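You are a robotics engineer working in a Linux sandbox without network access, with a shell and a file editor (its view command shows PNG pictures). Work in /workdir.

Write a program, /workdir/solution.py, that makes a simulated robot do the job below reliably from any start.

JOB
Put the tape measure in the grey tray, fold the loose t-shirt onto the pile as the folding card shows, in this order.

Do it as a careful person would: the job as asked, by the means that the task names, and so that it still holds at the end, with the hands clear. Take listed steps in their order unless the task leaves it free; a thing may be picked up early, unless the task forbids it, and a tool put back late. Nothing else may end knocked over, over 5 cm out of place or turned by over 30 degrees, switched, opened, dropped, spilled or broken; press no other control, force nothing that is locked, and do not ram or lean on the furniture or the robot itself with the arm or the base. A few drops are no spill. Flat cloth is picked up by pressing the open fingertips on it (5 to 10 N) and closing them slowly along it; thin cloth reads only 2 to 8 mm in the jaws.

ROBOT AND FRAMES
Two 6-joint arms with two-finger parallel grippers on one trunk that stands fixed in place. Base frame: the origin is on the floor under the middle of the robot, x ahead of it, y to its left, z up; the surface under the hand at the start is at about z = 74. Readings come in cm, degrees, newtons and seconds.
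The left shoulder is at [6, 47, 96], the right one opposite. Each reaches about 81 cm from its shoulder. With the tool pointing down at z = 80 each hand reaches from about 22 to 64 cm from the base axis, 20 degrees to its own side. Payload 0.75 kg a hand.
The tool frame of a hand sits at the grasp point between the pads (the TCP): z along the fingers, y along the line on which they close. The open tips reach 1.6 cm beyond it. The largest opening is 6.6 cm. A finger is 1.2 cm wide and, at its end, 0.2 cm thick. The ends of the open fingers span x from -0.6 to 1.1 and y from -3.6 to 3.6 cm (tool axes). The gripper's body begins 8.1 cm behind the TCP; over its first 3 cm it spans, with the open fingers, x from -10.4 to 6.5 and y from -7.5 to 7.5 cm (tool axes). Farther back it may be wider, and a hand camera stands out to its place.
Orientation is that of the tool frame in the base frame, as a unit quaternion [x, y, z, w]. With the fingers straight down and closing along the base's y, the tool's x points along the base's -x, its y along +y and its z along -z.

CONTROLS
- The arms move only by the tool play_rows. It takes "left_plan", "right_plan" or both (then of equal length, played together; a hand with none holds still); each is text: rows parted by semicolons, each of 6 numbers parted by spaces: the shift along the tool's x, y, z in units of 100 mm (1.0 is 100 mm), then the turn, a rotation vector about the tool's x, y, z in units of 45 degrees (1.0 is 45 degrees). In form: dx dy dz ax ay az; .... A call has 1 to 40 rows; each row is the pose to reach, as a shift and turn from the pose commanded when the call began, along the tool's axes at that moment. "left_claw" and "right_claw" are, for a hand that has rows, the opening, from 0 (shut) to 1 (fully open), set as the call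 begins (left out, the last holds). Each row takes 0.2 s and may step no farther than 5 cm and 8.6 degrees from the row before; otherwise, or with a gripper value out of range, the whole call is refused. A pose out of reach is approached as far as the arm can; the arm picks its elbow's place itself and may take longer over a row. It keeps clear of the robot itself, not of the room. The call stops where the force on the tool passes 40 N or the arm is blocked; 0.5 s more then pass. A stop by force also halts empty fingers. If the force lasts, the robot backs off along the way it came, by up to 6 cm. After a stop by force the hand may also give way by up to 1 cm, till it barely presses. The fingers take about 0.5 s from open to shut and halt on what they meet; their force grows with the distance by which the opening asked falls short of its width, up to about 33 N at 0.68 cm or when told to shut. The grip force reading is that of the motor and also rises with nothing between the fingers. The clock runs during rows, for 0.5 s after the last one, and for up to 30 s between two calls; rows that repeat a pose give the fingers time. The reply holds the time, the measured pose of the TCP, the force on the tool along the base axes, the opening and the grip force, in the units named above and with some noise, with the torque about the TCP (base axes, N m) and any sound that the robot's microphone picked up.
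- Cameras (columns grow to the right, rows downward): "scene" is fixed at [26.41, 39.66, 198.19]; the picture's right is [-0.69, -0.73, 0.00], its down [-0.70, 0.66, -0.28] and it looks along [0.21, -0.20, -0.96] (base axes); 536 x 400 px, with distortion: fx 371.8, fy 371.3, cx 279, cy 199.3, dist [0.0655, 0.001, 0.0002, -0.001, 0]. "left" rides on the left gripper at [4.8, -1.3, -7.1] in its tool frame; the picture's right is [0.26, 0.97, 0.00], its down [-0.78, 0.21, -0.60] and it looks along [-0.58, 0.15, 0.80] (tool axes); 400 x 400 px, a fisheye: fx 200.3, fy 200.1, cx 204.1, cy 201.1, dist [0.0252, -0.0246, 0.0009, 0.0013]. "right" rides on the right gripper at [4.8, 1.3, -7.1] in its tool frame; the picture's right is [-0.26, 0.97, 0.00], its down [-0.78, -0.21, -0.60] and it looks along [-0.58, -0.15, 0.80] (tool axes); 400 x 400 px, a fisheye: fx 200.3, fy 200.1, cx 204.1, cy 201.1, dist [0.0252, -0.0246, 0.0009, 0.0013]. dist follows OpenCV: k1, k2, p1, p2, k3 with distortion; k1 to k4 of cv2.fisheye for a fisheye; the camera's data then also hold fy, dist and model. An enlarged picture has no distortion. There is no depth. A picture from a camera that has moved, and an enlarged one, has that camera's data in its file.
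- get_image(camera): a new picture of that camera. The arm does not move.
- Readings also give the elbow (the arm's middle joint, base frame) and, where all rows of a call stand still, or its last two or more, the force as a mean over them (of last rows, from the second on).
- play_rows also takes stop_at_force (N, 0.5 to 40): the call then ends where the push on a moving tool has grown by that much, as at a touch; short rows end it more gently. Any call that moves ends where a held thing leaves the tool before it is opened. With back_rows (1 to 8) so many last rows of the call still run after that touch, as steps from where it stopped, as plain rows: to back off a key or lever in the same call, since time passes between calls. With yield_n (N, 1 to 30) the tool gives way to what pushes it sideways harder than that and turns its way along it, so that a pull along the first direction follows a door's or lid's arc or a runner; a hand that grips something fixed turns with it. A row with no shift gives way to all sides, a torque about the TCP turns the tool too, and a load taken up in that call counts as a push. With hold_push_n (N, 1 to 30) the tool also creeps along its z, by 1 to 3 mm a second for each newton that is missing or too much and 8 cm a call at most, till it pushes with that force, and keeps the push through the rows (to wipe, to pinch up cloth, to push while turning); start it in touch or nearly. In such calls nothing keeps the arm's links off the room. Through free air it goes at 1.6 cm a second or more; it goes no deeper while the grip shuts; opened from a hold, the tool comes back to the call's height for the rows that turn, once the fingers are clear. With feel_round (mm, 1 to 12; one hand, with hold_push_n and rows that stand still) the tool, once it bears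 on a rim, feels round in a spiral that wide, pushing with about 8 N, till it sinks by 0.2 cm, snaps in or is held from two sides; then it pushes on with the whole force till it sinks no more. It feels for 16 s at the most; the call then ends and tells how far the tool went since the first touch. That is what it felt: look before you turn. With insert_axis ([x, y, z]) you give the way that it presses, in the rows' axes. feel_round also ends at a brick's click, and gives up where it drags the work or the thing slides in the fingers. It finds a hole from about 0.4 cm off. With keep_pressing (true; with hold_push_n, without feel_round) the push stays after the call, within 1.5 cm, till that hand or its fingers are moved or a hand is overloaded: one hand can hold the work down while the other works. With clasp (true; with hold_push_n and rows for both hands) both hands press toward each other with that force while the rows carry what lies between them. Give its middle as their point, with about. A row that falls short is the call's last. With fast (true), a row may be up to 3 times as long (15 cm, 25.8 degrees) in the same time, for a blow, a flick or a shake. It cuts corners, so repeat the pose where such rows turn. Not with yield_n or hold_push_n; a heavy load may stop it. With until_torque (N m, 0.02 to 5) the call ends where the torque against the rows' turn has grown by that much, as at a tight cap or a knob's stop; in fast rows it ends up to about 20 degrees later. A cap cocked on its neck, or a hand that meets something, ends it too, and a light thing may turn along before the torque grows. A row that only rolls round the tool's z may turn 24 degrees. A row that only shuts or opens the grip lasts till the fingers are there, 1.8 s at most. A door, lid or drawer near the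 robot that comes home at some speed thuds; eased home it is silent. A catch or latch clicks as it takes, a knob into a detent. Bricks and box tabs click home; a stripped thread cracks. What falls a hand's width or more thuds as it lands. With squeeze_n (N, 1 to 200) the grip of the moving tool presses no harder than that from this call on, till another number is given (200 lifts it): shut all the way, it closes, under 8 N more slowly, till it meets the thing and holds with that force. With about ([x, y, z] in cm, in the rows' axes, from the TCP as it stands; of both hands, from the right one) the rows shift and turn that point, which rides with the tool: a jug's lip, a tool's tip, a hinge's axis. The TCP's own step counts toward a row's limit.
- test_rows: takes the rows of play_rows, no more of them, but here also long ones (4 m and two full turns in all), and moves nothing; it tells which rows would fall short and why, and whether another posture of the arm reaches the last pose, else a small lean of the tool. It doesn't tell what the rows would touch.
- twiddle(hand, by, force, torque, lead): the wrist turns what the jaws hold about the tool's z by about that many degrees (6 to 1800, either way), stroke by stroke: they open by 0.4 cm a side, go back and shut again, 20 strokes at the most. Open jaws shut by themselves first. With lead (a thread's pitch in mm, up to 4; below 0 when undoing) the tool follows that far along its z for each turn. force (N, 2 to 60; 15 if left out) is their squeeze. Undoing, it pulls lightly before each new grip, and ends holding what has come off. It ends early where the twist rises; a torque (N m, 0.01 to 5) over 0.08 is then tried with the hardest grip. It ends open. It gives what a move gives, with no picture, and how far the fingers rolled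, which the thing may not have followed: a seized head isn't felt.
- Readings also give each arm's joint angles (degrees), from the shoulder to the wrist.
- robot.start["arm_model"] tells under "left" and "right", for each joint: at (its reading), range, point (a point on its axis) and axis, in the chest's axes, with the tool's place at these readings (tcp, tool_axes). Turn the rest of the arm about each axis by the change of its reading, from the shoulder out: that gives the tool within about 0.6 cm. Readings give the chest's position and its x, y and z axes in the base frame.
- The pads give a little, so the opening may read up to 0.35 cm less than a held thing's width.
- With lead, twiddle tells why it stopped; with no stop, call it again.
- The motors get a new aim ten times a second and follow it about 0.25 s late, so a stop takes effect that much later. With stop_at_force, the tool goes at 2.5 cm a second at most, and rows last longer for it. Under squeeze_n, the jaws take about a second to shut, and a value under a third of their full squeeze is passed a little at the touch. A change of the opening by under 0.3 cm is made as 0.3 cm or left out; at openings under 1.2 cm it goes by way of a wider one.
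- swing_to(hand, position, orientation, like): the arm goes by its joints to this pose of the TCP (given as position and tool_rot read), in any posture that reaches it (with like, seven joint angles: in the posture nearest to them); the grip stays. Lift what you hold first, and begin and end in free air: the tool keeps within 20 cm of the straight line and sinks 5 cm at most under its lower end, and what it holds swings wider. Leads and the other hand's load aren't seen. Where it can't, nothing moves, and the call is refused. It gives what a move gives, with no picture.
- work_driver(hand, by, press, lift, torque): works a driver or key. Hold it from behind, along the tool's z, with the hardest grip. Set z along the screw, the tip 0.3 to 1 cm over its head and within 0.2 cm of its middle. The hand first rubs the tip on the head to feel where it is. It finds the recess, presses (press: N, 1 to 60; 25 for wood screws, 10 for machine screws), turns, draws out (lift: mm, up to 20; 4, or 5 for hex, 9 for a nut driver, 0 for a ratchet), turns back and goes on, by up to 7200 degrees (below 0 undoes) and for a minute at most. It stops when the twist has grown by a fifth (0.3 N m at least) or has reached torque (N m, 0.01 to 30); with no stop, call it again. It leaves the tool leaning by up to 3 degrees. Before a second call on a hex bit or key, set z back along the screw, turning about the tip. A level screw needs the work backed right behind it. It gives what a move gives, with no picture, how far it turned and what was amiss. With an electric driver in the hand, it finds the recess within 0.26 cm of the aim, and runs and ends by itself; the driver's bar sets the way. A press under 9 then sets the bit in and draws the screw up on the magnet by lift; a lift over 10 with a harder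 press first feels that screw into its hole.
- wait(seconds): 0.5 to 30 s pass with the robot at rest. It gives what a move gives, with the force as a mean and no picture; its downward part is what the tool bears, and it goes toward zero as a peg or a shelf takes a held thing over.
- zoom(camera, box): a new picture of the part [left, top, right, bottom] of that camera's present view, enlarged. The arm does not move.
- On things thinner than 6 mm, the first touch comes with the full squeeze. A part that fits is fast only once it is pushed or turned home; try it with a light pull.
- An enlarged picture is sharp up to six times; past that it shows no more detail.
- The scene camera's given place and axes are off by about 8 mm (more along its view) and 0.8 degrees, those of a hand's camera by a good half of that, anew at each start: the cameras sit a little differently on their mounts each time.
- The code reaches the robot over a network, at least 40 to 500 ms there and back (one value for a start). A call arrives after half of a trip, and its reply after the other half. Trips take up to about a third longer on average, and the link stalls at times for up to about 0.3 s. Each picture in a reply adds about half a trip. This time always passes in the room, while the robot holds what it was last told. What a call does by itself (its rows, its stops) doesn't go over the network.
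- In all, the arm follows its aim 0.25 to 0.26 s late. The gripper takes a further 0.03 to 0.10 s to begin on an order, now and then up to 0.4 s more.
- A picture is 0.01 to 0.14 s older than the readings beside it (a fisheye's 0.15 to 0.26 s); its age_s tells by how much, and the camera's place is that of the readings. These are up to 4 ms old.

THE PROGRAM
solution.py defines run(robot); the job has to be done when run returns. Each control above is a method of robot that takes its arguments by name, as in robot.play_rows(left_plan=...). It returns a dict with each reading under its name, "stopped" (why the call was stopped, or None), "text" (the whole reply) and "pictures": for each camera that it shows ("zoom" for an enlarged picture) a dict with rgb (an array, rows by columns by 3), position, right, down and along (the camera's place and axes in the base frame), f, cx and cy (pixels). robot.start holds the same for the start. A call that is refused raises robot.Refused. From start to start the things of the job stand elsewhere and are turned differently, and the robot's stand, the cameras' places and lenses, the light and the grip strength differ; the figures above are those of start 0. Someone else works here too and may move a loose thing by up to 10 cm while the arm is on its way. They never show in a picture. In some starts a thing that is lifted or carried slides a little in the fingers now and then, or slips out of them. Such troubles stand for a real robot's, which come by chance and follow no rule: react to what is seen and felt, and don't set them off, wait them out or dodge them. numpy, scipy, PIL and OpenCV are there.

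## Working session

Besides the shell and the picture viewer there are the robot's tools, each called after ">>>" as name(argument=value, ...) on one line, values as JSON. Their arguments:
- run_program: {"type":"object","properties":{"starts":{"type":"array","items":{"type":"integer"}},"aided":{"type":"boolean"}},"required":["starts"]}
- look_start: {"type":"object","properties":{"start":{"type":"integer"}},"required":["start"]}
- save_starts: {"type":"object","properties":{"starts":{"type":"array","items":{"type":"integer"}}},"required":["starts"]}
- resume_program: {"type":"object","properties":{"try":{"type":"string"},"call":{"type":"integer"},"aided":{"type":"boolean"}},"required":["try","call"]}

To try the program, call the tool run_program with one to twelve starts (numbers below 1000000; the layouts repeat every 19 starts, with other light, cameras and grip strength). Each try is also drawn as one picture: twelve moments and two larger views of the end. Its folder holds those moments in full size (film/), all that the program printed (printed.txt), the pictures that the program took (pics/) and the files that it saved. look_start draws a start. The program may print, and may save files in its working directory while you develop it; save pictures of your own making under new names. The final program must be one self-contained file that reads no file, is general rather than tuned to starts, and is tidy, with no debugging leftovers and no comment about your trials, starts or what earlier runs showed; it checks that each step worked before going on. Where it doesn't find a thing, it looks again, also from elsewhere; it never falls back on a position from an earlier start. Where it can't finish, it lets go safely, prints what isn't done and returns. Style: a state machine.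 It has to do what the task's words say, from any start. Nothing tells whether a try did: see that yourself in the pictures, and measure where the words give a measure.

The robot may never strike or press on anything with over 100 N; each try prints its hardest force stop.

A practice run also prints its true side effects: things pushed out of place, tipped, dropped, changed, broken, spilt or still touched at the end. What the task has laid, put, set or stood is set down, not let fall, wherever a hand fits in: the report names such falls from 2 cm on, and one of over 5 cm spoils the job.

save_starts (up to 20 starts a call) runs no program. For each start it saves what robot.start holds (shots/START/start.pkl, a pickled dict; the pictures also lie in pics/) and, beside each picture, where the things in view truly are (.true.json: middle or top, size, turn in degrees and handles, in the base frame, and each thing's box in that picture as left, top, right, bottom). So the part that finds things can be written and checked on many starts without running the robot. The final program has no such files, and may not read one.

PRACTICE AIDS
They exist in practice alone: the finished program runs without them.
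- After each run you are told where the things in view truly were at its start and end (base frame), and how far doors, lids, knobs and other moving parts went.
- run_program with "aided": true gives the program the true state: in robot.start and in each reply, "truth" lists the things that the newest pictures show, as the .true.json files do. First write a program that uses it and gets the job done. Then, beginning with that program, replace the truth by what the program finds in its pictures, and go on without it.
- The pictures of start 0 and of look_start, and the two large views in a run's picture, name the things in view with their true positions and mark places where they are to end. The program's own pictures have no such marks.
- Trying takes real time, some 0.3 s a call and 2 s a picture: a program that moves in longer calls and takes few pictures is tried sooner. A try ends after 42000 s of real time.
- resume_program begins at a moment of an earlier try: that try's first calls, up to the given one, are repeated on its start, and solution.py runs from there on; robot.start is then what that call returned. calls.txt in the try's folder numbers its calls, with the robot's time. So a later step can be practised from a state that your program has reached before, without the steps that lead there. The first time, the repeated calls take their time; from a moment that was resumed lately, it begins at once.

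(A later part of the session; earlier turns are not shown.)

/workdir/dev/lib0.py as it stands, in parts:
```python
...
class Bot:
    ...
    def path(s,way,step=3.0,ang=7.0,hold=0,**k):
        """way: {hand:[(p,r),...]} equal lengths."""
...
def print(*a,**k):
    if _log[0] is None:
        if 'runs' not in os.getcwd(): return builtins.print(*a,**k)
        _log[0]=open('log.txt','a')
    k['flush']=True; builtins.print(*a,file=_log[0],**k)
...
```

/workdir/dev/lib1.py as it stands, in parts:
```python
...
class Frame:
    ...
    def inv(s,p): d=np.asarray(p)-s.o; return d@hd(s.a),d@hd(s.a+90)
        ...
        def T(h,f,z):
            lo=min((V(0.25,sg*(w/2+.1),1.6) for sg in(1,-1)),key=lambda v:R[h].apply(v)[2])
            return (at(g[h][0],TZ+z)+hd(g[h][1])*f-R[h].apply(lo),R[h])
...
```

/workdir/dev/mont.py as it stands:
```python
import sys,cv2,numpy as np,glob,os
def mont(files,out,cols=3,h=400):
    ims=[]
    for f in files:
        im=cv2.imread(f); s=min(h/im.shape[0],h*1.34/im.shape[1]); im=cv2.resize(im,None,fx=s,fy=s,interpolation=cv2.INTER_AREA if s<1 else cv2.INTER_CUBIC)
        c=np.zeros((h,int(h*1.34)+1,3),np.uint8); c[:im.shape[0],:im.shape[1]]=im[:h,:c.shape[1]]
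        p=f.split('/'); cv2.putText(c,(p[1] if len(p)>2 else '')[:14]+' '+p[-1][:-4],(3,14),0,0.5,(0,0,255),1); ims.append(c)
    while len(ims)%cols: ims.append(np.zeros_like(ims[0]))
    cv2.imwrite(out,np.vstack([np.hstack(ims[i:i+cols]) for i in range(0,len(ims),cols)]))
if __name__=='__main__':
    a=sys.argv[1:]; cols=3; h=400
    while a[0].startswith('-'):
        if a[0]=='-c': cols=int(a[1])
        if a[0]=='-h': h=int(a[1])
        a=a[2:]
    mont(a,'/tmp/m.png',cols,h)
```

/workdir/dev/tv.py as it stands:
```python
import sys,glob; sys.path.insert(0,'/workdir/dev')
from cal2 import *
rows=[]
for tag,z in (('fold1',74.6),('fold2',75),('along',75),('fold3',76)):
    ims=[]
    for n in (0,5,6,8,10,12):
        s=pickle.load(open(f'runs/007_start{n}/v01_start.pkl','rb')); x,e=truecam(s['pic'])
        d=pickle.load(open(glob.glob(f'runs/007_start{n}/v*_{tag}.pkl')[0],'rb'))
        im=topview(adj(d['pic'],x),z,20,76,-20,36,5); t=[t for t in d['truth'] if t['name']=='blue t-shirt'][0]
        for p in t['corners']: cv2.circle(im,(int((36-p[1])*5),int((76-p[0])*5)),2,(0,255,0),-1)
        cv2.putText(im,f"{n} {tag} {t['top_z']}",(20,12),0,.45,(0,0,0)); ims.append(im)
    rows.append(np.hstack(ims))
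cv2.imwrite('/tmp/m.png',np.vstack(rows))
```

View /tmp/m.png

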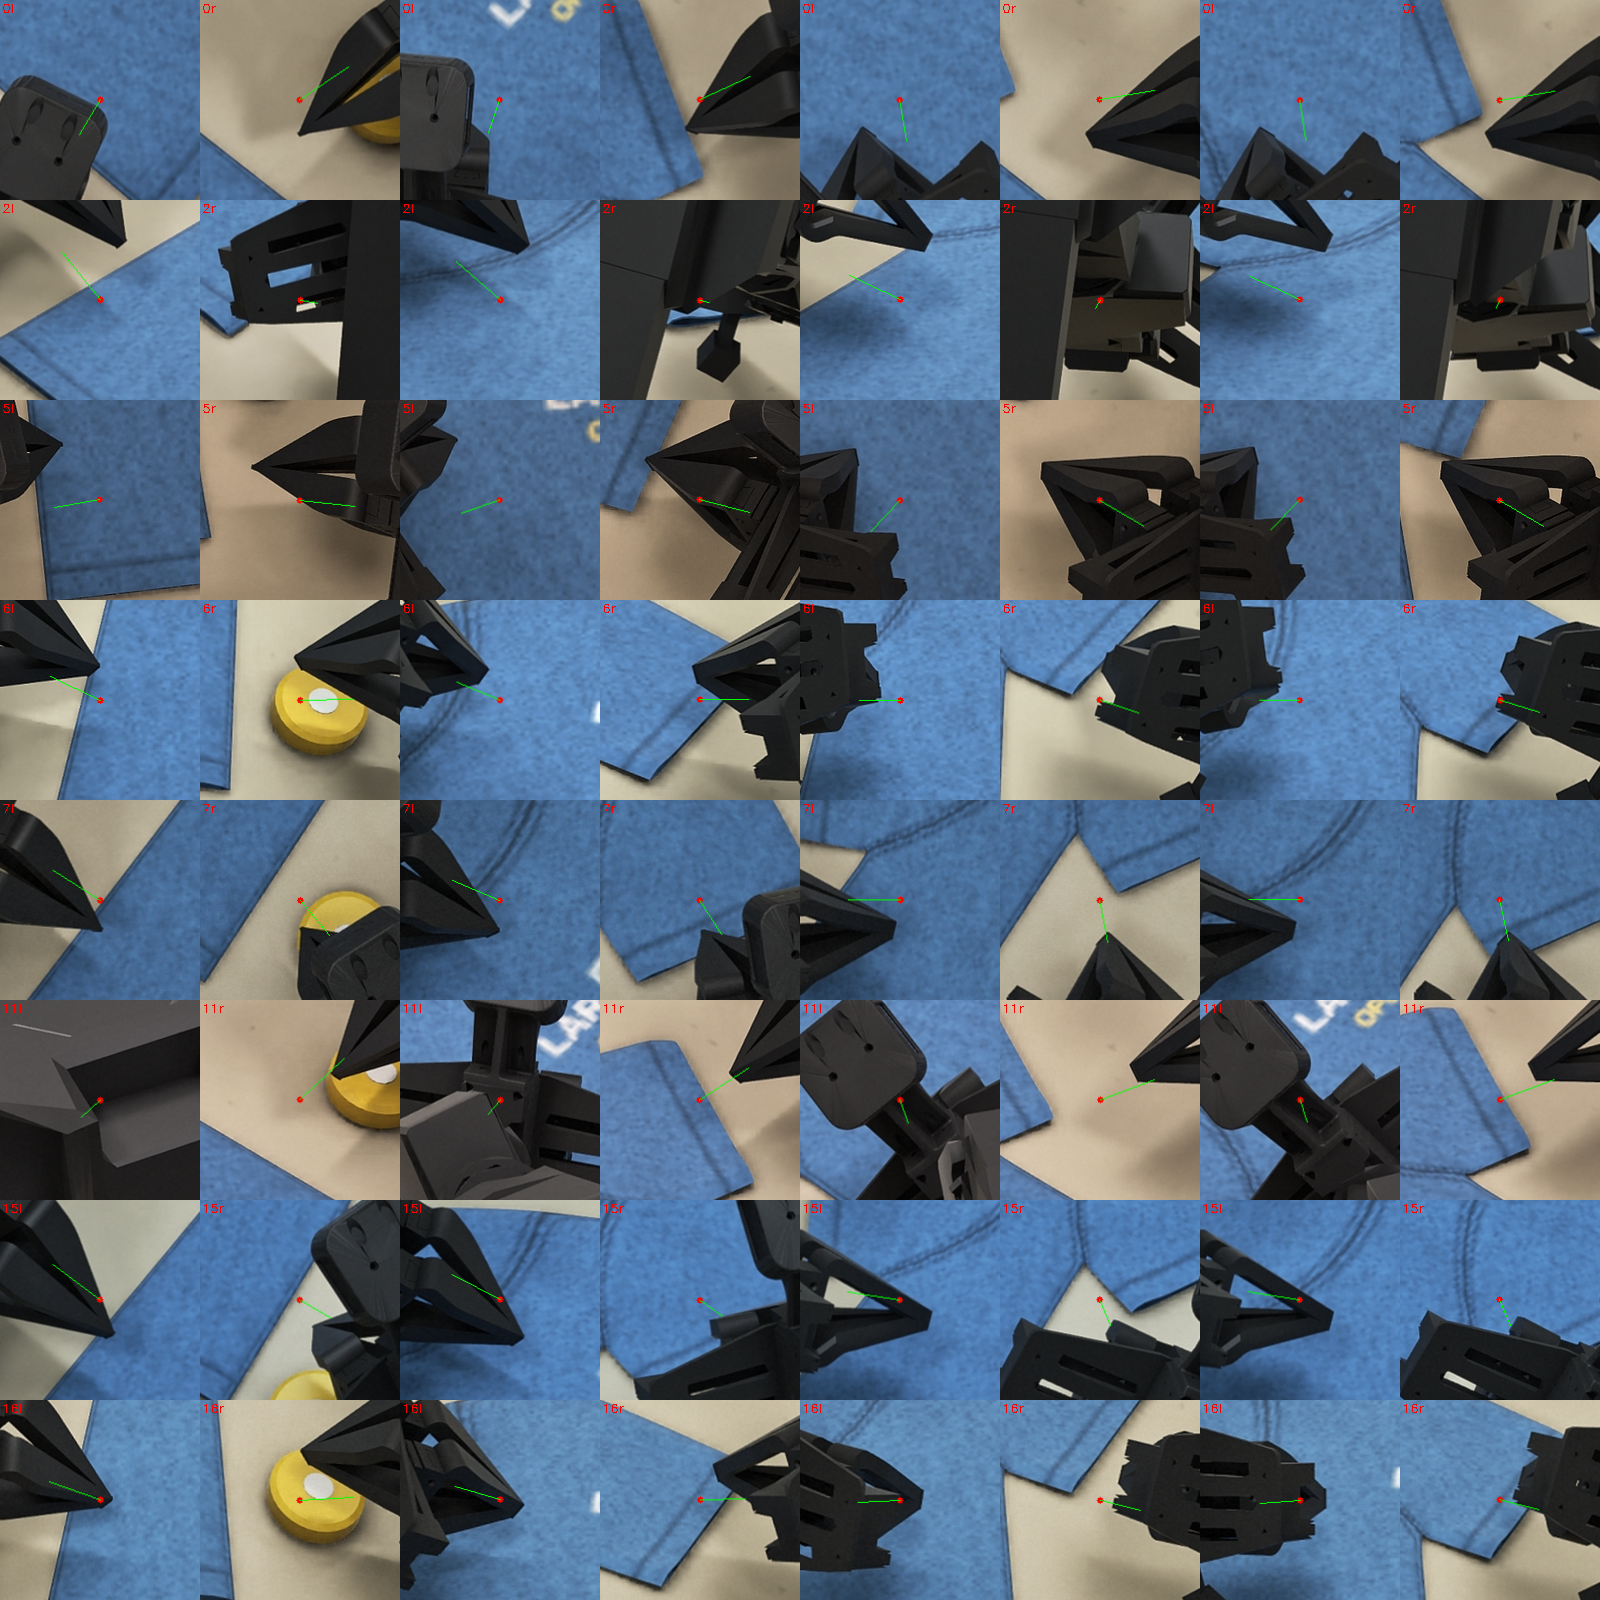

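```bash
cd /workdir; sed -i "s/        d=pickle.load(open(glob.glob(f'runs\/007_start{n}\/v\*_{tag}.pkl')\[0\],'rb'))/        g=glob.glob(f'runs\/007_start{n}\/v*_{tag}.pkl')\n        if not g: ims.append(np.zeros((280,280,3),np.uint8)); continue\n        d=pickle.load(open(g[0],'rb'))/" dev/tv.py; python3 dev/tv.py; grep -o 'head pan.*' runs/007_start6/log.txt | sort | uniq -c | head; python3 - <<'E'
import pickle,glob
for f in sorted(glob.glob('runs/007_start6/v*.pkl'))[:6]:
    c=pickle.load(open(f,'rb'))['pic']; print(c['position'],c['along'],c['f'],c['cx'],c['cy'])
for n in range(19):
    s=pickle.load(open(f'shots/{n}/start.pkl','rb')); c=s['pictures']['scene']; print(n,c['position'],c['rgb'].shape,c['f'],c.get('model'),[k for k in s if 'head' in k], s['chest position'])
E
```

```text
     37 head pan, tilt: [15.2, 62.3]
[-14.06   1.81 147.77] [ 0.4488  0.1223 -0.8852] 500.6 227.3 304.6
[-14.06   1.81 147.77] [ 0.4488  0.1223 -0.8852] 500.6 227.3 304.6
[-14.06   1.81 147.77] [ 0.4488  0.1223 -0.8852] 500.6 227.3 304.6
[-14.06   1.81 147.77] [ 0.4488  0.1223 -0.8852] 500.6 227.3 304.6
[-14.06   1.81 147.77] [ 0.4488  0.1223 -0.8852] 500.6 227.3 304.6
[-14.05   1.81 147.77] [ 0.4488  0.1223 -0.8852] 500.6 227.3 304.6
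0 [ 26.41  39.66 198.19] (400, 536, 3) 371.8 radial [] [0.01, -0.01, 96.03]
1 [  5.95 -42.02 168.13] (400, 536, 3) 356.4 radial [] [-0.01, 0.0, 96.0]
2 [ -39.88 -102.02  197.81] (400, 536, 3) 533.9 radial [] [0.0, 0.0, 96.0]
3 [  1.18 -40.9  174.3 ] (400, 536, 3) 345.3 radial [] [0.0, -0.0, 96.0]
4 [  3.21 -67.28 195.45] (400, 536, 3) 485.5 radial [] [-0.0, 0.0, 96.0]
5 [ 17.76  18.41 193.65] (400, 536, 3) 433.9 radial [] [0.01, 0.0, 96.0]
6 [-14.06   1.82 147.77] (400, 536, 3) 223.7 radial ['head pan, tilt'] [-0.03, -0.01, 95.99]
7 [ 20.46 -14.05 191.25] (400, 536, 3) 283.7 radial [] [-0.0, 0.01, 96.02]
8 [  7.09  56.31 222.51] (400, 536, 3) 490.0 radial [] [-0.01, -0.0, 95.99]
9 [ 14.5  -43.82 173.57] (400, 536, 3) 333.8 radial [] [-0.01, -0.0, 96.01]
10 [ 17.56  30.23 193.55] (400, 536, 3) 360.6 radial [] [0.01, 0.01, 96.01]
11 [1.2000e-01 6.6750e+01 1.7828e+02] (400, 536, 3) 353.9 radial [] [-0.01, -0.0, 96.01]
12 [ 24.43  18.87 196.58] (400, 536, 3) 450.5 radial [] [0.0, -0.0, 95.99]
13 [ -2.89 -28.85 181.13] (400, 536, 3) 344.6 radial [] [-0.0, -0.0, 96.0]
14 [-11.88 -61.12 197.87] (400, 536, 3) 533.3 radial [] [0.0, 0.0, 95.99]
15 [ -3.56 -35.21 177.51] (400, 536, 3) 381.3 radial [] [-0.01, 0.02, 95.99]
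16 [-12.02   1.54 150.08] (400, 536, 3) 201.7 radial ['head pan, tilt'] [-0.01, -0.01, 96.01]
17 [ -3.43 -18.39 222.77] (400, 536, 3) 440.3 radial [] [-0.01, 0.01, 96.0]
18 [ 29.12  42.11 195.26] (400, 536, 3) 358.6 radial [] [-0.02, -0.0, 95.99]
```

View /tmp/m.png

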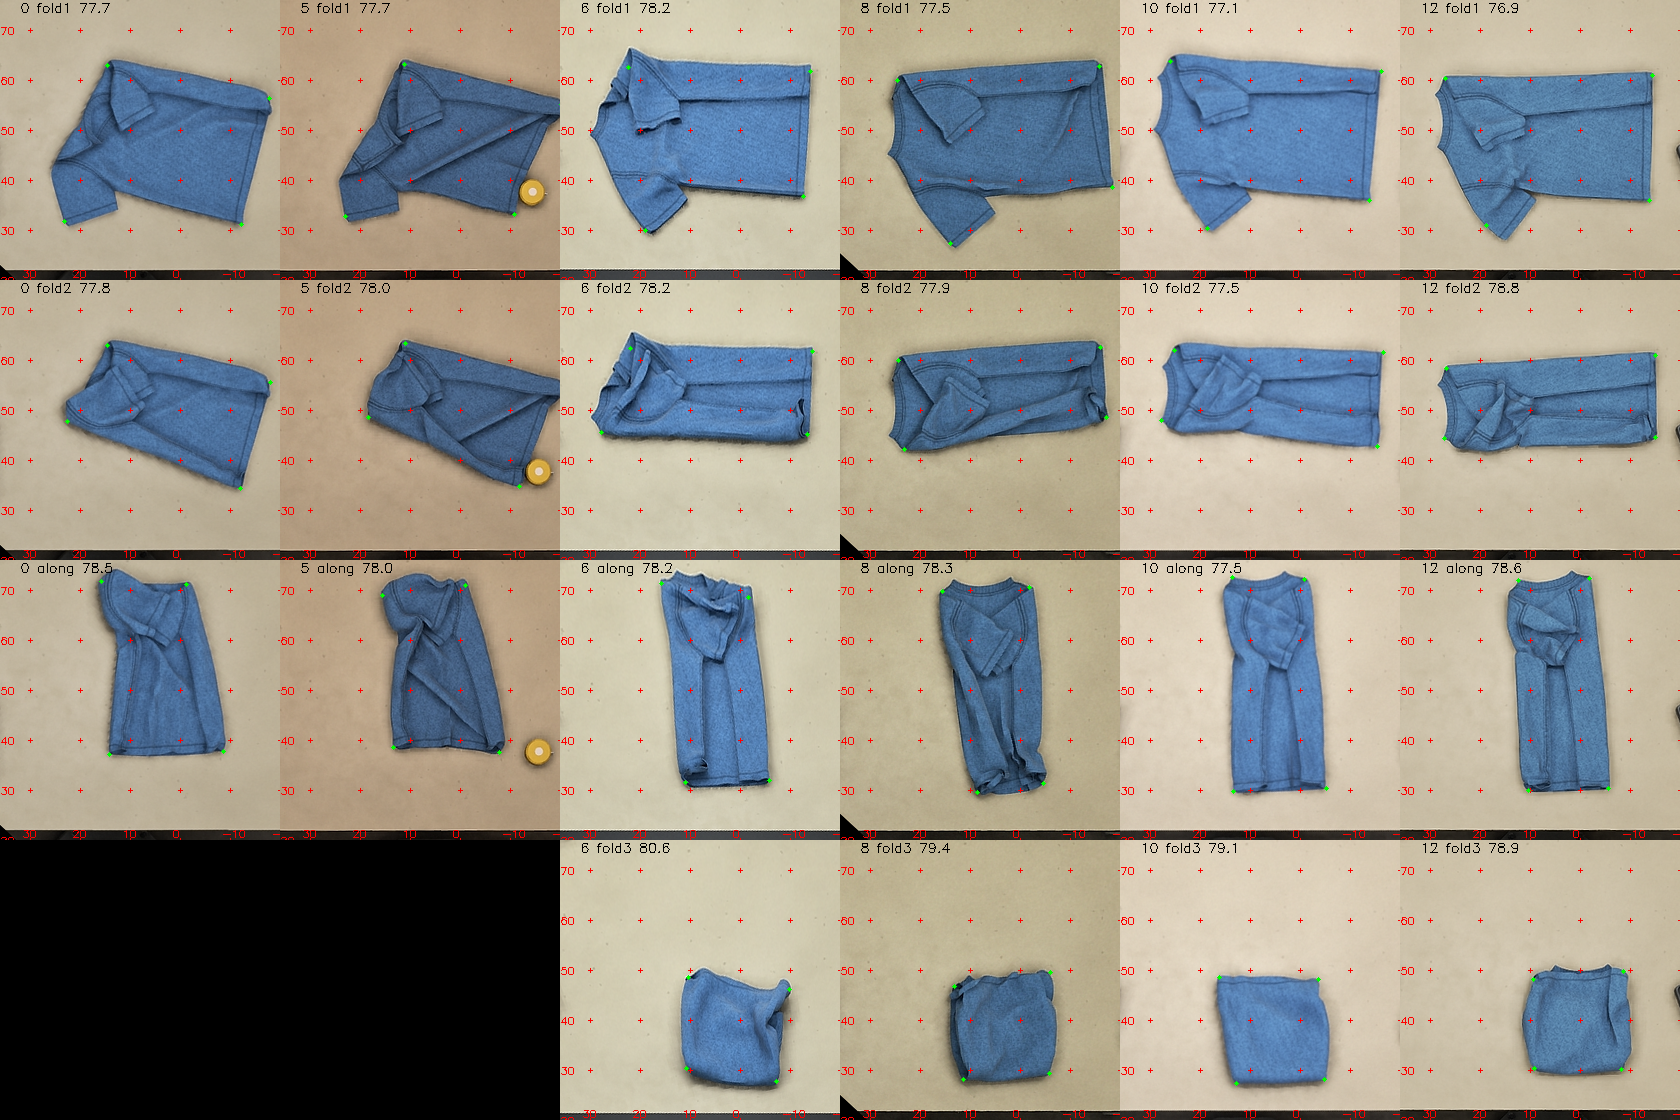

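```bash
mkdir -p /workdir/src; cd /workdir/src; cat > a_base.py <<'E'
"""Put the tape measure in the tray, then fold the loose t-shirt onto the pile.

The shirt is folded as the card shows: face down, sides and sleeves in, hem up
to the collar, turned over onto the pile. The last step takes both hands, so the
pile is slid to where both reach it and is put back in its place afterwards.

Lengths are in cm and angles in degrees, in the robot's base frame.
"""
import cv2
import numpy as np
from scipy import ndimage
from scipy.optimize import least_squares
from scipy.spatial.transform import Rotation

HANDS = ("left", "right")
SIDE = {"left": 1, "right": -1}
UP = np.array([0.0, 0.0, 1.0])
TABLE = 74.0

# The arms: link lengths, the fingertips in the tool frame, the largest opening.
UPPER_ARM, ELBOW_OFFSET = np.hypot(30, 6), np.degrees(np.arctan2(6, 30))
FOREARM, HAND = 30.0, 20.0
TIP = np.array([0.0, 0.0, 1.6])
OPEN = 6.6

# The things. The shirt's half outline runs from the hem's corner to the neck,
# as (distance from the hem, distance from the middle line).
TAPE_WIDTH, TAPE_HEIGHT = 5.0, 1.8
TRAY_SIZE, TRAY_HEIGHT, TRAY_FLOOR = (11.0, 9.0), 2.0, 0.4
PILE_LENGTH, PILE_WIDTH, PILE_HEIGHT = 22.9, 18.9, 4.2
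HEM_CORNER, CUFF_TOP, SHOULDER = (0.0, 16.65), (34.2, 25.5), (41.2, 14.4)
COLLAR = [(44.0, 6.6), (45.3, 5.4), (43.9, 2.8), (43.5, 0.0)]
SHIRT_HALF = [HEM_CORNER, (26.4, 16.6), (24.9, 20.3), CUFF_TOP, SHOULDER] + COLLAR
SHIRT_LENGTH = 43.5


class GiveUp(Exception):
    """The job cannot be carried on."""


# ---------------------------------------------------------------- geometry

def vec(*numbers):
    return np.array(numbers, float)


def at(point, z):
    return vec(point[0], point[1], z)


def toward(heading):
    return vec(np.cos(np.radians(heading)), np.sin(np.radians(heading)), 0)


def heading_of(direction):
    return np.degrees(np.arctan2(direction[1], direction[0]))


def wrap(angle):
    return (angle + 180) % 360 - 180


def turn(axis, angle):
    return Rotation.from_euler(axis, angle, degrees=True)


def pointing(heading, slope=0, roll=0):
    """Tool rotation: fingers tipped from straight down toward heading, then rolled."""
    return turn("z", heading) * turn("y", 180 - slope) * turn("z", roll)


class Frame:
    """A place and heading on the table; s runs along the heading, t to its left."""

    def __init__(self, origin, heading):
        self.origin = at(origin, TABLE)
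        self.heading = heading
        self.axes = np.array([toward(heading), toward(heading + 90)])

    def point(self, s, t, height=0.0):
        return self.origin + vec(s, t) @ self.axes + UP * height

    def polygon(self, corners):
        return (self.origin + np.asarray(corners) @ self.axes)[:, :2]

    def local(self, points):
        return (np.asarray(points)[..., :2] - self.origin[:2]) @ self.axes[:, :2].T


def mirrored(half):
    return [(s, -t) for s, t in half[::-1]]


def shoulder_line(t):
    """Distance from the hem to the shirt's top edge, t from the middle line."""
    return np.interp(abs(t), [COLLAR[0][1], SHOULDER[1], CUFF_TOP[1]],
                     [COLLAR[0][0], SHOULDER[0], CUFF_TOP[0]])


def folded_half(at_hem, at_top):
    """Half outline of the shirt with that side folded in."""
    return [(0.0, at_hem), (shoulder_line(at_top), at_top)] + COLLAR


def rectangle(length, width, chamfer=1.0):
    s, t = length / 2, width / 2
    half = [(-s, t - chamfer), (chamfer - s, t), (s - chamfer, t), (s, t - chamfer)]
    return half + mirrored(half)


def distance_to_outline(points, polygon):
    sides = np.roll(polygon, -1, 0) - polygon
    offsets = points[:, None] - polygon
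    share = np.clip((offsets * sides).sum(2) / ((sides ** 2).sum(1) + 1e-9), 0, 1)
    return np.linalg.norm(offsets - share[..., None] * sides, axis=2).min(1)


def fit_outline(points, shape, frame, sizes=()):
    """Fit shape(*sizes), lying in a frame, to edge points: frame, sizes, misfit."""
    def errors(x):
        return distance_to_outline(points, Frame(x[:2], x[2]).polygon(shape(*x[3:])))

    x = np.r_[frame.origin[:2], frame.heading, sizes]
    for scale in (1.5, 0.4):
        x = least_squares(errors, x, loss="cauchy", f_scale=scale, max_nfev=60).x
    return Frame(x[:2], x[2]), x[3:], np.percentile(errors(x), 90)

E
cat > b_arms.py <<'E'

# -------------------------------------------------------------------- arms

class Arms:
    """Moves the hands. A pose is (fingertip position, tool rotation)."""

    def __init__(self, robot):
        self.robot = robot
        self.state = robot.start
        chest = np.array(robot.start["chest position"], float)
        self.shoulder = {h: chest + robot.start["arm_model"][h]["point"][1] for h in HANDS}
        self.offset = {h: np.zeros(3) for h in HANDS}  # true minus read fingertips

    def call(self, name, **arguments):
        reply = getattr(self.robot, name)(**arguments)
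        if "left_position" in reply:
            self.state = reply
        return reply

    def rotation(self, hand):
        return Rotation.from_quat(self.state[hand + "_tool_rot"])

    def tip(self, hand):
        return (np.array(self.state[hand + "_position"], float)
                + self.rotation(hand).apply(TIP) + self.offset[hand])

    def opening(self, hand):
        return self.state[hand + "_gripper_width"]

    def joints(self, hand):
        """Waist, shoulder, elbow and wrist angles, with the same signs for both arms."""
        q, sign = self.state[hand + "_joint angles"], -SIDE[hand]
        return vec(sign * q[0], q[1], q[3], sign * q[4], q[5], sign * q[6])

    def links(self, hand, q):
        """Shoulder, elbow, wrist and fingertips at joint angles q, and the tool rotation."""
        waist = turn("z", q[0])
        forearm = waist * turn("y", q[1] + q[2])
        tool = forearm * turn("ZYZ", q[3:])
        shoulder = self.shoulder[hand] + self.offset[hand]
        elbow = shoulder + (waist * turn("y", q[1] + ELBOW_OFFSET)).apply(UP * UPPER_ARM)
        wrist = elbow + forearm.apply(UP * FOREARM)
        return np.array([shoulder, elbow, wrist, wrist + tool.apply(UP * HAND + TIP)]), tool

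    def solve(self, hand, tip, tool):
        """Joint angles for a pose, or None if it is not within easy reach."""
        wrist = tip - tool.apply(UP * HAND + TIP) - self.shoulder[hand] - self.offset[hand]
        span = np.linalg.norm(wrist)
        cos_bend = (span ** 2 - UPPER_ARM ** 2 - FOREARM ** 2) / (2 * UPPER_ARM * FOREARM)
        if not -0.96 < cos_bend < 0.97:
            return None
        bend = np.degrees(np.arccos(cos_bend))
        rise = np.arccos((UPPER_ARM ** 2 + span ** 2 - FOREARM ** 2) / (2 * UPPER_ARM * span))
        upper = np.degrees(np.arctan2(np.hypot(*wrist[:2]), wrist[2]) - rise)
        forearm = turn("z", heading_of(wrist)) * turn("y", upper + bend)
        q = np.r_[heading_of(wrist), upper - ELBOW_OFFSET, bend + ELBOW_OFFSET,
                  (forearm.inv() * tool).as_euler("ZYZ", degrees=True)]
        return q if q[1] < 67.5 and q[4] < 123.5 else None

    def reaching(self, hand, tip, tool, axis=None):
        """The pose, with the tool leant outward (about axis, if given) as far as it must."""
        fingers, outward = tool.apply(UP), tip - self.shoulder[hand]
        if axis is None:
            axis = np.cross(fingers, outward)
        axis = axis / np.linalg.norm(axis) * np.sign(np.cross(axis, fingers) @ outward)
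        for angle in range(90):
            leant = Rotation.from_rotvec(axis * angle, degrees=True) * tool
            if self.solve(hand, tip, leant) is not None:
                return tip, leant
        raise GiveUp(f"the {hand} hand cannot reach {np.round(tip)}")

    def level(self, hand, tip, closing):
        """A pose with both fingertips equally high, closing along that heading."""
        return self.reaching(hand, tip, pointing(closing - 90), toward(closing))

    def play(self, ways, step=4.0, swing=8.4, opening=None, **options):
        """Take the hands through their lists of poses, together and in straight lines."""
        start = {h: (self.tip(h), self.rotation(h)) for h in ways}
        rows = {h: [start[h]] for h in ways}
        for goals in zip(*ways.values()):
            legs = {h: (rows[h][-1], tip, (rows[h][-1][1].inv() * tool).as_rotvec())
                    for h, (tip, tool) in zip(ways, goals)}
            count = int(max(max(np.linalg.norm(tip - begin[0]) / step,
                                np.degrees(np.linalg.norm(rotvec)) / swing)
                            for begin, tip, rotvec in legs.values())) + 1
            for h, ((tip0, tool0), tip, rotvec) in legs.items():
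                rows[h] += [(tip0 + (tip - tip0) * u, tool0 * Rotation.from_rotvec(rotvec * u))
                            for u in np.arange(1, count + 1) / count]
        if opening is not None:
            options.update({h + "_claw": opening / OPEN for h in ways})
        for first in range(0, len(next(iter(rows.values()))) - 1, 40):
            plans = {h + "_plan": "; ".join(self.row(r[first], pose) for pose in r[first + 1:first + 41])
                     for h, r in rows.items()}
            if self.call("play_rows", **plans, **options)["stopped"]:
                return False
        return True

    @staticmethod
    def row(start, pose):
        (tip0, tool0), (tip, tool) = start, pose
        shift = tool0.inv().apply(tip - tool.apply(TIP) - tip0 + tool0.apply(TIP)) / 10
        rotation = (tool0.inv() * tool).as_rotvec(degrees=True) / 45
        return " ".join(f"{x:.4f}" for x in (*shift, *rotation))

    def move(self, ways, **options):
        """As play, but leaning the tools where a pose is out of reach."""
        return self.play({h: [self.reaching(h, *pose) for pose in way] for h, way in ways.items()},
                         **options)

    def shift(self, shifts, **options):
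        return self.move({h: [(self.tip(h) + d, self.rotation(h))] for h, d in shifts.items()},
                         **options)

    def stay(self, hands, rows=1, **options):
        return self.play({h: [(self.tip(h), self.rotation(h))] * rows for h in hands}, **options)

    def downward(self, hands):
        """Straight down in the tools' axes, for pressing on the table."""
        return [float(x) for x in np.mean([self.rotation(h).inv().apply(-UP) for h in hands], 0)]

    def travel(self, goals, **options):
        """Go through free air by the joints, so that no wrist winds up on the way."""
        goals = {h: self.reaching(h, *pose) for h, pose in goals.items()}
        first = {h: self.joints(h) for h in goals}
        last = {h: self.solve(h, *pose) for h, pose in goals.items()}
        count = 2 + int(max(np.max(abs(last[h] - first[h]) / [10, 10, 12, 16, 14, 16]) for h in goals))
        ways = {h: [] for h in goals}
        for h in goals:
            for u in np.arange(1, count + 1) / count:
                points, tool = self.links(h, first[h] + (last[h] - first[h]) * u)
                floor = self.tip(h)[2] * (1 - u) + goals[h][0][2] * u
                ways[h].append((at(points[3], max(points[3][2], floor)), tool))
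        self.play(ways, step=14, swing=25, fast=True, **options)
        for h, (tip, tool) in goals.items():
            if abs(self.joints(h) - last[h]).max() > 25:
                self.swing(h, tip + UP * 4, tool, last[h])

    def swing(self, hand, tip, tool, q):
        sign = -SIDE[hand]
        like = sign * q[0], q[1], 0, q[2], sign * q[3], q[4], sign * q[5]
        self.call("swing_to", hand=hand, like=[float(x) for x in like],
                  position=(tip - tool.apply(TIP) - self.offset[hand]).tolist(),
                  orientation=tool.as_quat().tolist())

    def sight_gap(self, hand, q, eye, points):
        """By how much the lines of sight from eye to points miss the arm at angles q."""
        shoulder, elbow, wrist, tip = self.links(hand, q)[0]
        centres = np.vstack([np.linspace(shoulder, elbow, 6), np.linspace(elbow, wrist, 6),
                             np.linspace(wrist, tip, 6)[1:4]])
        radii = np.r_[[6.0] * 12, 7.0, 9.0, 8.5]
        rays = (points - eye) / np.linalg.norm(points - eye, axis=1)[:, None]
        gaps = np.linalg.norm(np.cross(rays[:, None], centres - eye), axis=2) - radii
        return gaps.min(1)

E
cat > c_vision.py <<'E'

# ------------------------------------------------------------------ vision

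def project(camera, points):
    """Pixel positions of points in a picture."""
    offsets = np.asarray(points, float) - camera["position"]
    x, y, z = (offsets @ np.asarray(camera[axis]) for axis in ("right", "down", "along"))
    k = camera.get("dist")
    if camera.get("model") == "fisheye":
        radius = np.hypot(x, y) + 1e-9
        angle = np.arctan2(radius, z)
        scale = angle * np.polyval([k[3], k[2], k[1], k[0], 1], angle ** 2) / radius
        u, v = x * scale, y * scale
    else:
        u, v = x / z, y / z
        if k is not None:
            r2 = u * u + v * v
            scale = np.polyval([k[4], k[1], k[0], 1], r2)
            u, v = (u * scale + 2 * k[2] * u * v + k[3] * (r2 + 2 * u * u),
                    v * scale + k[2] * (r2 + 2 * v * v) + 2 * k[3] * u * v)
    return np.stack([camera["cx"] + camera["f"] * u,
                     camera["cy"] + camera.get("fy", camera["f"]) * v], -1)


def remounted(camera, error):
    """The camera, shifted by error[:3] and turned by error[3:]."""
    rotation = Rotation.from_rotvec(error[3:], degrees=True)
    axes = {axis: rotation.apply(camera[axis]) for axis in ("right", "down", "along")}
    return {**camera, **axes, "position": camera["position"] + error[:3]}


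def colours(rgb):
    """Blueness, yellowness and brightness of each pixel."""
    red, green, blue = np.moveaxis(cv2.GaussianBlur(rgb.astype(np.float32), (0, 0), 0.7), 2, 0)
    total = red + green + blue
    return ((blue - red) / (total + 30), (np.minimum(red, 1.3 * green) - blue) / (total + 30),
            total / 3)


def disc(radius):
    return cv2.getStructuringElement(cv2.MORPH_ELLIPSE, (2 * radius + 1,) * 2).astype(bool)


def find_fingertips(picture, tip, tool):
    """Where the point of the shut fingers shows in a picture, or None."""
    expected, behind = project(picture, [tip, tip - tool.apply(UP)])
    per_cm = picture["f"] / np.linalg.norm(tip - picture["position"])
    ahead = (expected - behind) / np.linalg.norm(expected - behind)
    blue, _, light = colours(picture["rgb"])
    dark = (light < 0.42 * np.percentile(light, 80)) & (blue < 0.12)
    labels, count = ndimage.label(ndimage.binary_opening(dark, disc(1)))
    if count == 0:
        return None
    rows, columns = np.nonzero(labels == 1 + np.argmax(np.bincount(labels.ravel())[1:]))
    spots = (np.c_[columns, rows] - expected) / per_cm
    spots = spots[np.linalg.norm(spots, axis=1) < 6.5]
    if len(spots) == 0:
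        return None
    point = spots[spots @ ahead > (spots @ ahead).max() - 0.1].mean(0)
    dark_share = (np.linalg.norm(spots - point, axis=1) < 1.5).sum() / (np.pi * (1.5 * per_cm) ** 2)
    pointed = 0.08 < dark_share < 0.3 and np.linalg.norm(point) < 5.5
    return expected + point * per_cm if pointed else None


class Plan:
    """A picture laid out as seen from straight above, true for things at height z."""

    CORNER, SIZE, PER_CM = vec(14, -52), (72, 128), 4

    def __init__(self, picture, z):
        cells = np.stack(np.meshgrid(*(np.arange(n * self.PER_CM) for n in self.SIZE), indexing="ij"), -1)
        self.places = self.CORNER + cells / self.PER_CM
        pixels = project(picture, np.dstack([self.places, np.full(cells.shape[:2], z)]))
        rows, columns = picture["rgb"].shape[:2]
        seen = ((pixels > 1) & (pixels < (columns - 2, rows - 2))).all(2)
        self.rgb = cv2.remap(picture["rgb"], pixels.astype(np.float32), None, cv2.INTER_LINEAR)
        blue, yellow, light = colours(self.rgb)
        table_light = np.percentile(light[seen], 70) if seen.any() else 0
        self.yellow = seen & (yellow > 0.17)
        self.cloth = ndimage.binary_opening(seen & (blue > 0.1), disc(1))
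        self.grey = seen & (light < 0.62 * table_light) & ~self.cloth & ~self.yellow
        self.hidden = ~seen | ndimage.binary_opening(self.grey & (light < 0.4 * table_light), disc(2))

    def mask(self, polygon):
        corners = np.round((polygon - self.CORNER)[:, ::-1] * self.PER_CM).astype(np.int32)
        return cv2.fillPoly(np.zeros(self.cloth.shape, np.uint8), [corners], 1) > 0

    def patches(self, mask, least, most):
        """The filled connected parts of a mask with an area in that range, largest first."""
        labels, count = ndimage.label(ndimage.binary_fill_holes(mask))
        areas = np.bincount(labels.ravel())[1:] / self.PER_CM ** 2
        return [labels == 1 + i for i in np.argsort(-areas) if least < areas[i] < most]

    def edge(self, patch, unknown=False):
        """The points of a patch's outline that are in plain view."""
        rim = ndimage.binary_dilation(patch) & ~ndimage.binary_erosion(patch)
        return self.places[rim & ~ndimage.binary_dilation(self.hidden | unknown, disc(3))][::3]

    def box(self, patch):
        """The smallest rectangle round a patch: frame (along its length), length, width."""
        centre, (a, b), angle = cv2.minAreaRect(self.places[patch].astype(np.float32))
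        return Frame(centre, angle if a >= b else angle + 90), max(a, b), min(a, b)


def find_tape(picture):
    plan = Plan(picture, TABLE + TAPE_HEIGHT / 2)
    for patch in plan.patches(ndimage.binary_closing(plan.yellow, disc(1)), 11, 36):
        patch = ndimage.binary_opening(patch, disc(4))
        if patch.any():
            frame, length, width = plan.box(patch)
            if width > 0.72 * TAPE_WIDTH and length < 1.5 * TAPE_WIDTH:
                return frame.origin
    return None


def find_tray(picture):
    plan = Plan(picture, TABLE + TRAY_HEIGHT / 2)
    for patch in plan.patches(ndimage.binary_closing(plan.grey, disc(1)), 70, 170):
        frame, length, width = plan.box(ndimage.binary_opening(patch, disc(4)) | False)
        if abs(vec(length, width) - TRAY_SIZE - 0.8).max() < 2.0:
            return frame
    return None


def whole_shirt():
    return SHIRT_HALF + mirrored(SHIRT_HALF)


def find_spread_shirt(picture):
    """The frame of the spread shirt: at the middle of the hem, heading for the collar."""
    plan = Plan(picture, TABLE + 0.3)
    cloth = sum(plan.patches(plan.cloth, 150, 3000), np.zeros(plan.cloth.shape)) > 0
    votes = np.where(cloth, 1, np.where(plan.hidden, 0, -1)).astype(np.float32)
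    votes = np.pad(votes[::plan.PER_CM, ::plan.PER_CM], 32)
    best = None
    for heading in range(-180, 180, 10):
        frame = Frame(vec(32, 32, 0) - toward(heading) * SHIRT_LENGTH / 2, heading)
        corners = np.round(frame.polygon(whole_shirt())[:, ::-1]).astype(np.int32)
        inside = cv2.fillPoly(np.zeros((65, 65), np.uint8), [corners], 1) > 0
        pattern = 2.0 * inside - ndimage.binary_dilation(inside, disc(3))
        scores = cv2.matchTemplate(votes, pattern.astype(np.float32), cv2.TM_CCORR)
        cell = np.unravel_index(scores.argmax(), scores.shape)
        if best is None or scores.max() > best[0]:
            best = scores.max(), Frame(frame.origin[:2] - 32 + cell + plan.CORNER, heading)
    points = plan.edge(cloth)
    points = points[distance_to_outline(points, best[1].polygon(whole_shirt())) < 4]
    if len(points) < 200:
        return None
    frame, _, misfit = fit_outline(points, whole_shirt, best[1])
    return frame if misfit < 1.5 else None


def find_block(picture, height, least, most, leave_out=(), near=None):
    """A squarish patch of cloth that high: its frame, (length, width) and edge points."""
    plan = Plan(picture, TABLE + height / 2)
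    others = sum((plan.mask(polygon) for polygon in leave_out), np.zeros(plan.cloth.shape)) > 0
    others = ndimage.binary_dilation(others, disc(3))
    solid = ndimage.binary_opening(ndimage.binary_fill_holes(plan.cloth) & ~others, disc(3))
    patches = plan.patches(solid, least, most)
    if near is not None:
        patches.sort(key=lambda patch: np.linalg.norm(plan.places[patch].mean(0) - near[:2]))
    if not patches:
        return None
    frame, length, width = plan.box(patches[0])
    points = plan.edge(patches[0], others)
    if len(points) < 0.55 * (length + width) * 2 * plan.PER_CM * 2 / 3:
        return None
    frame, size, _ = fit_outline(points, rectangle, frame, (length, width))
    return frame, size, points

E
cat > /workdir/dev/tvis.py <<'E'
import sys,glob,pickle,json,time
sys.path.insert(0,'/workdir/dev')
exec(''.join(open(f'/workdir/src/{f}.py').read() for f in('a_base','b_arms','c_vision')))
np.set_printoptions(precision=2,suppress=True)
import cal2
for n in (0,2,5,6,7,11,15,16):
    d=pickle.load(open(f'runs/006_start{n}/data.pkl','rb')); p=d[0]['pic']; T={t['name']:t for t in d[0]['truth']}
    t0=time.time(); f=find_spread_shirt(p); tr=find_tray(p); tp=find_tape(p)
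    pl=find_block(p,4.2,300,800,[f.polygon(whole_shirt())] if f else [])
    print(n,'shirt',f and (f.origin[:2]-[26.04,6.65],round(f.heading,1)),'tape',tp is not None and tp[:2]-T['tape measure']['centre'][:2],'tray',tr and (tr.origin[:2]-T['grey tray']['centre'][:2],round(wrap(2*(tr.heading-T['grey tray']['yaw']))/2)),
      'pile',pl and (pl[0].origin[:2]-T['folded blue t-shirt']['centre'][:2],round(wrap(2*(pl[0].heading-T['folded blue t-shirt']['yaw']-90))/2),pl[1]),round(time.time()-t0,1))
    for y in [y for y in d if y['kind']=='tip']:
        r=Rotation.from_quat(y['rot']); tip=y['pos']+r.apply(TIP); q=find_fingertips(y['pic'],tip,r)
        print('  ',y['hand'][0],None if q is None else (q-project(y['pic'],tip)).round(),end='')
    print()
E
cd /workdir; python3 dev/tvis.py
```

```text
0 shirt (array([0.35, 0.54]), np.float64(5.8)) tape [0.3  0.48] tray (array([0.38, 0.61]), 0) pile None 0.4
   l None   r [ 1. 33.]   l [-32.  22.]   r [-9. 30.]   l [-34.  33.]   r [-11.  39.]   l [-36.  33.]   r [-11.  38.]   l None   r [-9. 34.]   l None   r None
2 shirt None tape [2.65 1.87] tray None pile (array([2.87, 4.45]), 2, array([23.07, 21.94])) 0.3
   l None   r None   l [ 20. -52.]   r None   l [ 24. -53.]   r None   l [ 24. -53.]   r None   l None   r None   l [ 24. -55.]   r None
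5 shirt (array([3.16, 1.55]), np.float64(6.2)) tape [3.23 1.62] tray (array([3.05, 1.71]), -1) pile None 0.3
   l [-44. -55.]   r [-45. -32.]   l None   r [-51. -37.]   l [-46. -45.]   r [-58. -31.]   l [-46. -45.]   r [-57. -40.]   l [ 31. -28.]   r None   l [ 28. -29.]   r None
6 shirt (array([ 0.59, -0.13]), np.float64(6.5)) tape [1.15 0.18] tray (array([0.86, 0.38]), 0) pile (array([-0.49, -0.8 ]), 1, array([23.5 , 17.56])) 0.3
   l [ -8. -32.]   r [ -3. -39.]   l [-35. -19.]   r [ -3. -27.]   l None   r None   l [-20. -16.]   r None   l [ 25. -51.]   r None   l [ 34. -38.]   r [-14. -21.]
7 shirt (array([-1.98, -0.95]), np.float64(6.0)) tape [-1.62 -0.68] tray (array([-1.95, -0.89]), 0) pile (array([-2.15, -0.44]), -1, array([21.17, 18.31])) 0.4
   l [-4. 27.]   r [ 3. 32.]   l [-8. 30.]   r None   l [-9. 32.]   r [ 4. 38.]   l [-9. 33.]   r [ 6. 39.]   l None   r [-80.  50.]   l [ 2. 55.]   r None
11 shirt (array([-0.92, -1.89]), np.float64(5.9)) tape [-0.92 -2.35] tray (array([-1.33, -2.65]), 2) pile (array([-1.94, -1.49]), 2, array([22.45, 18.49])) 0.3
   l None   r [ 36. -24.]   l None   r [ 35. -23.]   l None   r None   l None   r None   l None   r None   l None   r None
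15 shirt (array([-1.33, -1.16]), np.float64(6.4)) tape [-1.24 -1.24] tray (array([-1.08, -1.38]), 0) pile (array([-2.52, -1.43]), 2, array([22.75, 18.99])) 0.3
   l [ 8. 33.]   r None   l [16. 37.]   r None   l [25. 24.]   r None   l [27. 24.]   r [-74.  19.]   l [66. 29.]   r None   l [97.  7.]   r None
16 shirt (array([0.27, 0.54]), np.float64(5.7)) tape [0.6  0.62] tray (array([0.29, 0.64]), 0) pile (array([-0.09, -0.39]), 1, array([23.16, 17.86])) 0.4
   l [6. 1.]   r [  4. -45.]   l [15.  5.]   r None   l None   r None   l None   r None   l [ 46. -13.]   r [ -6. -33.]   l [ 68. -28.]   r None
```

```bash
cd /workdir; python3 dev/mont.py -c 4 -h 300 $(for n in 1 2 3 4 6 7 8 9 11 13 14 16 17 18 15 12; do echo shots/$n/pics/000_scene.png; done)
```

```text
(no output)
```

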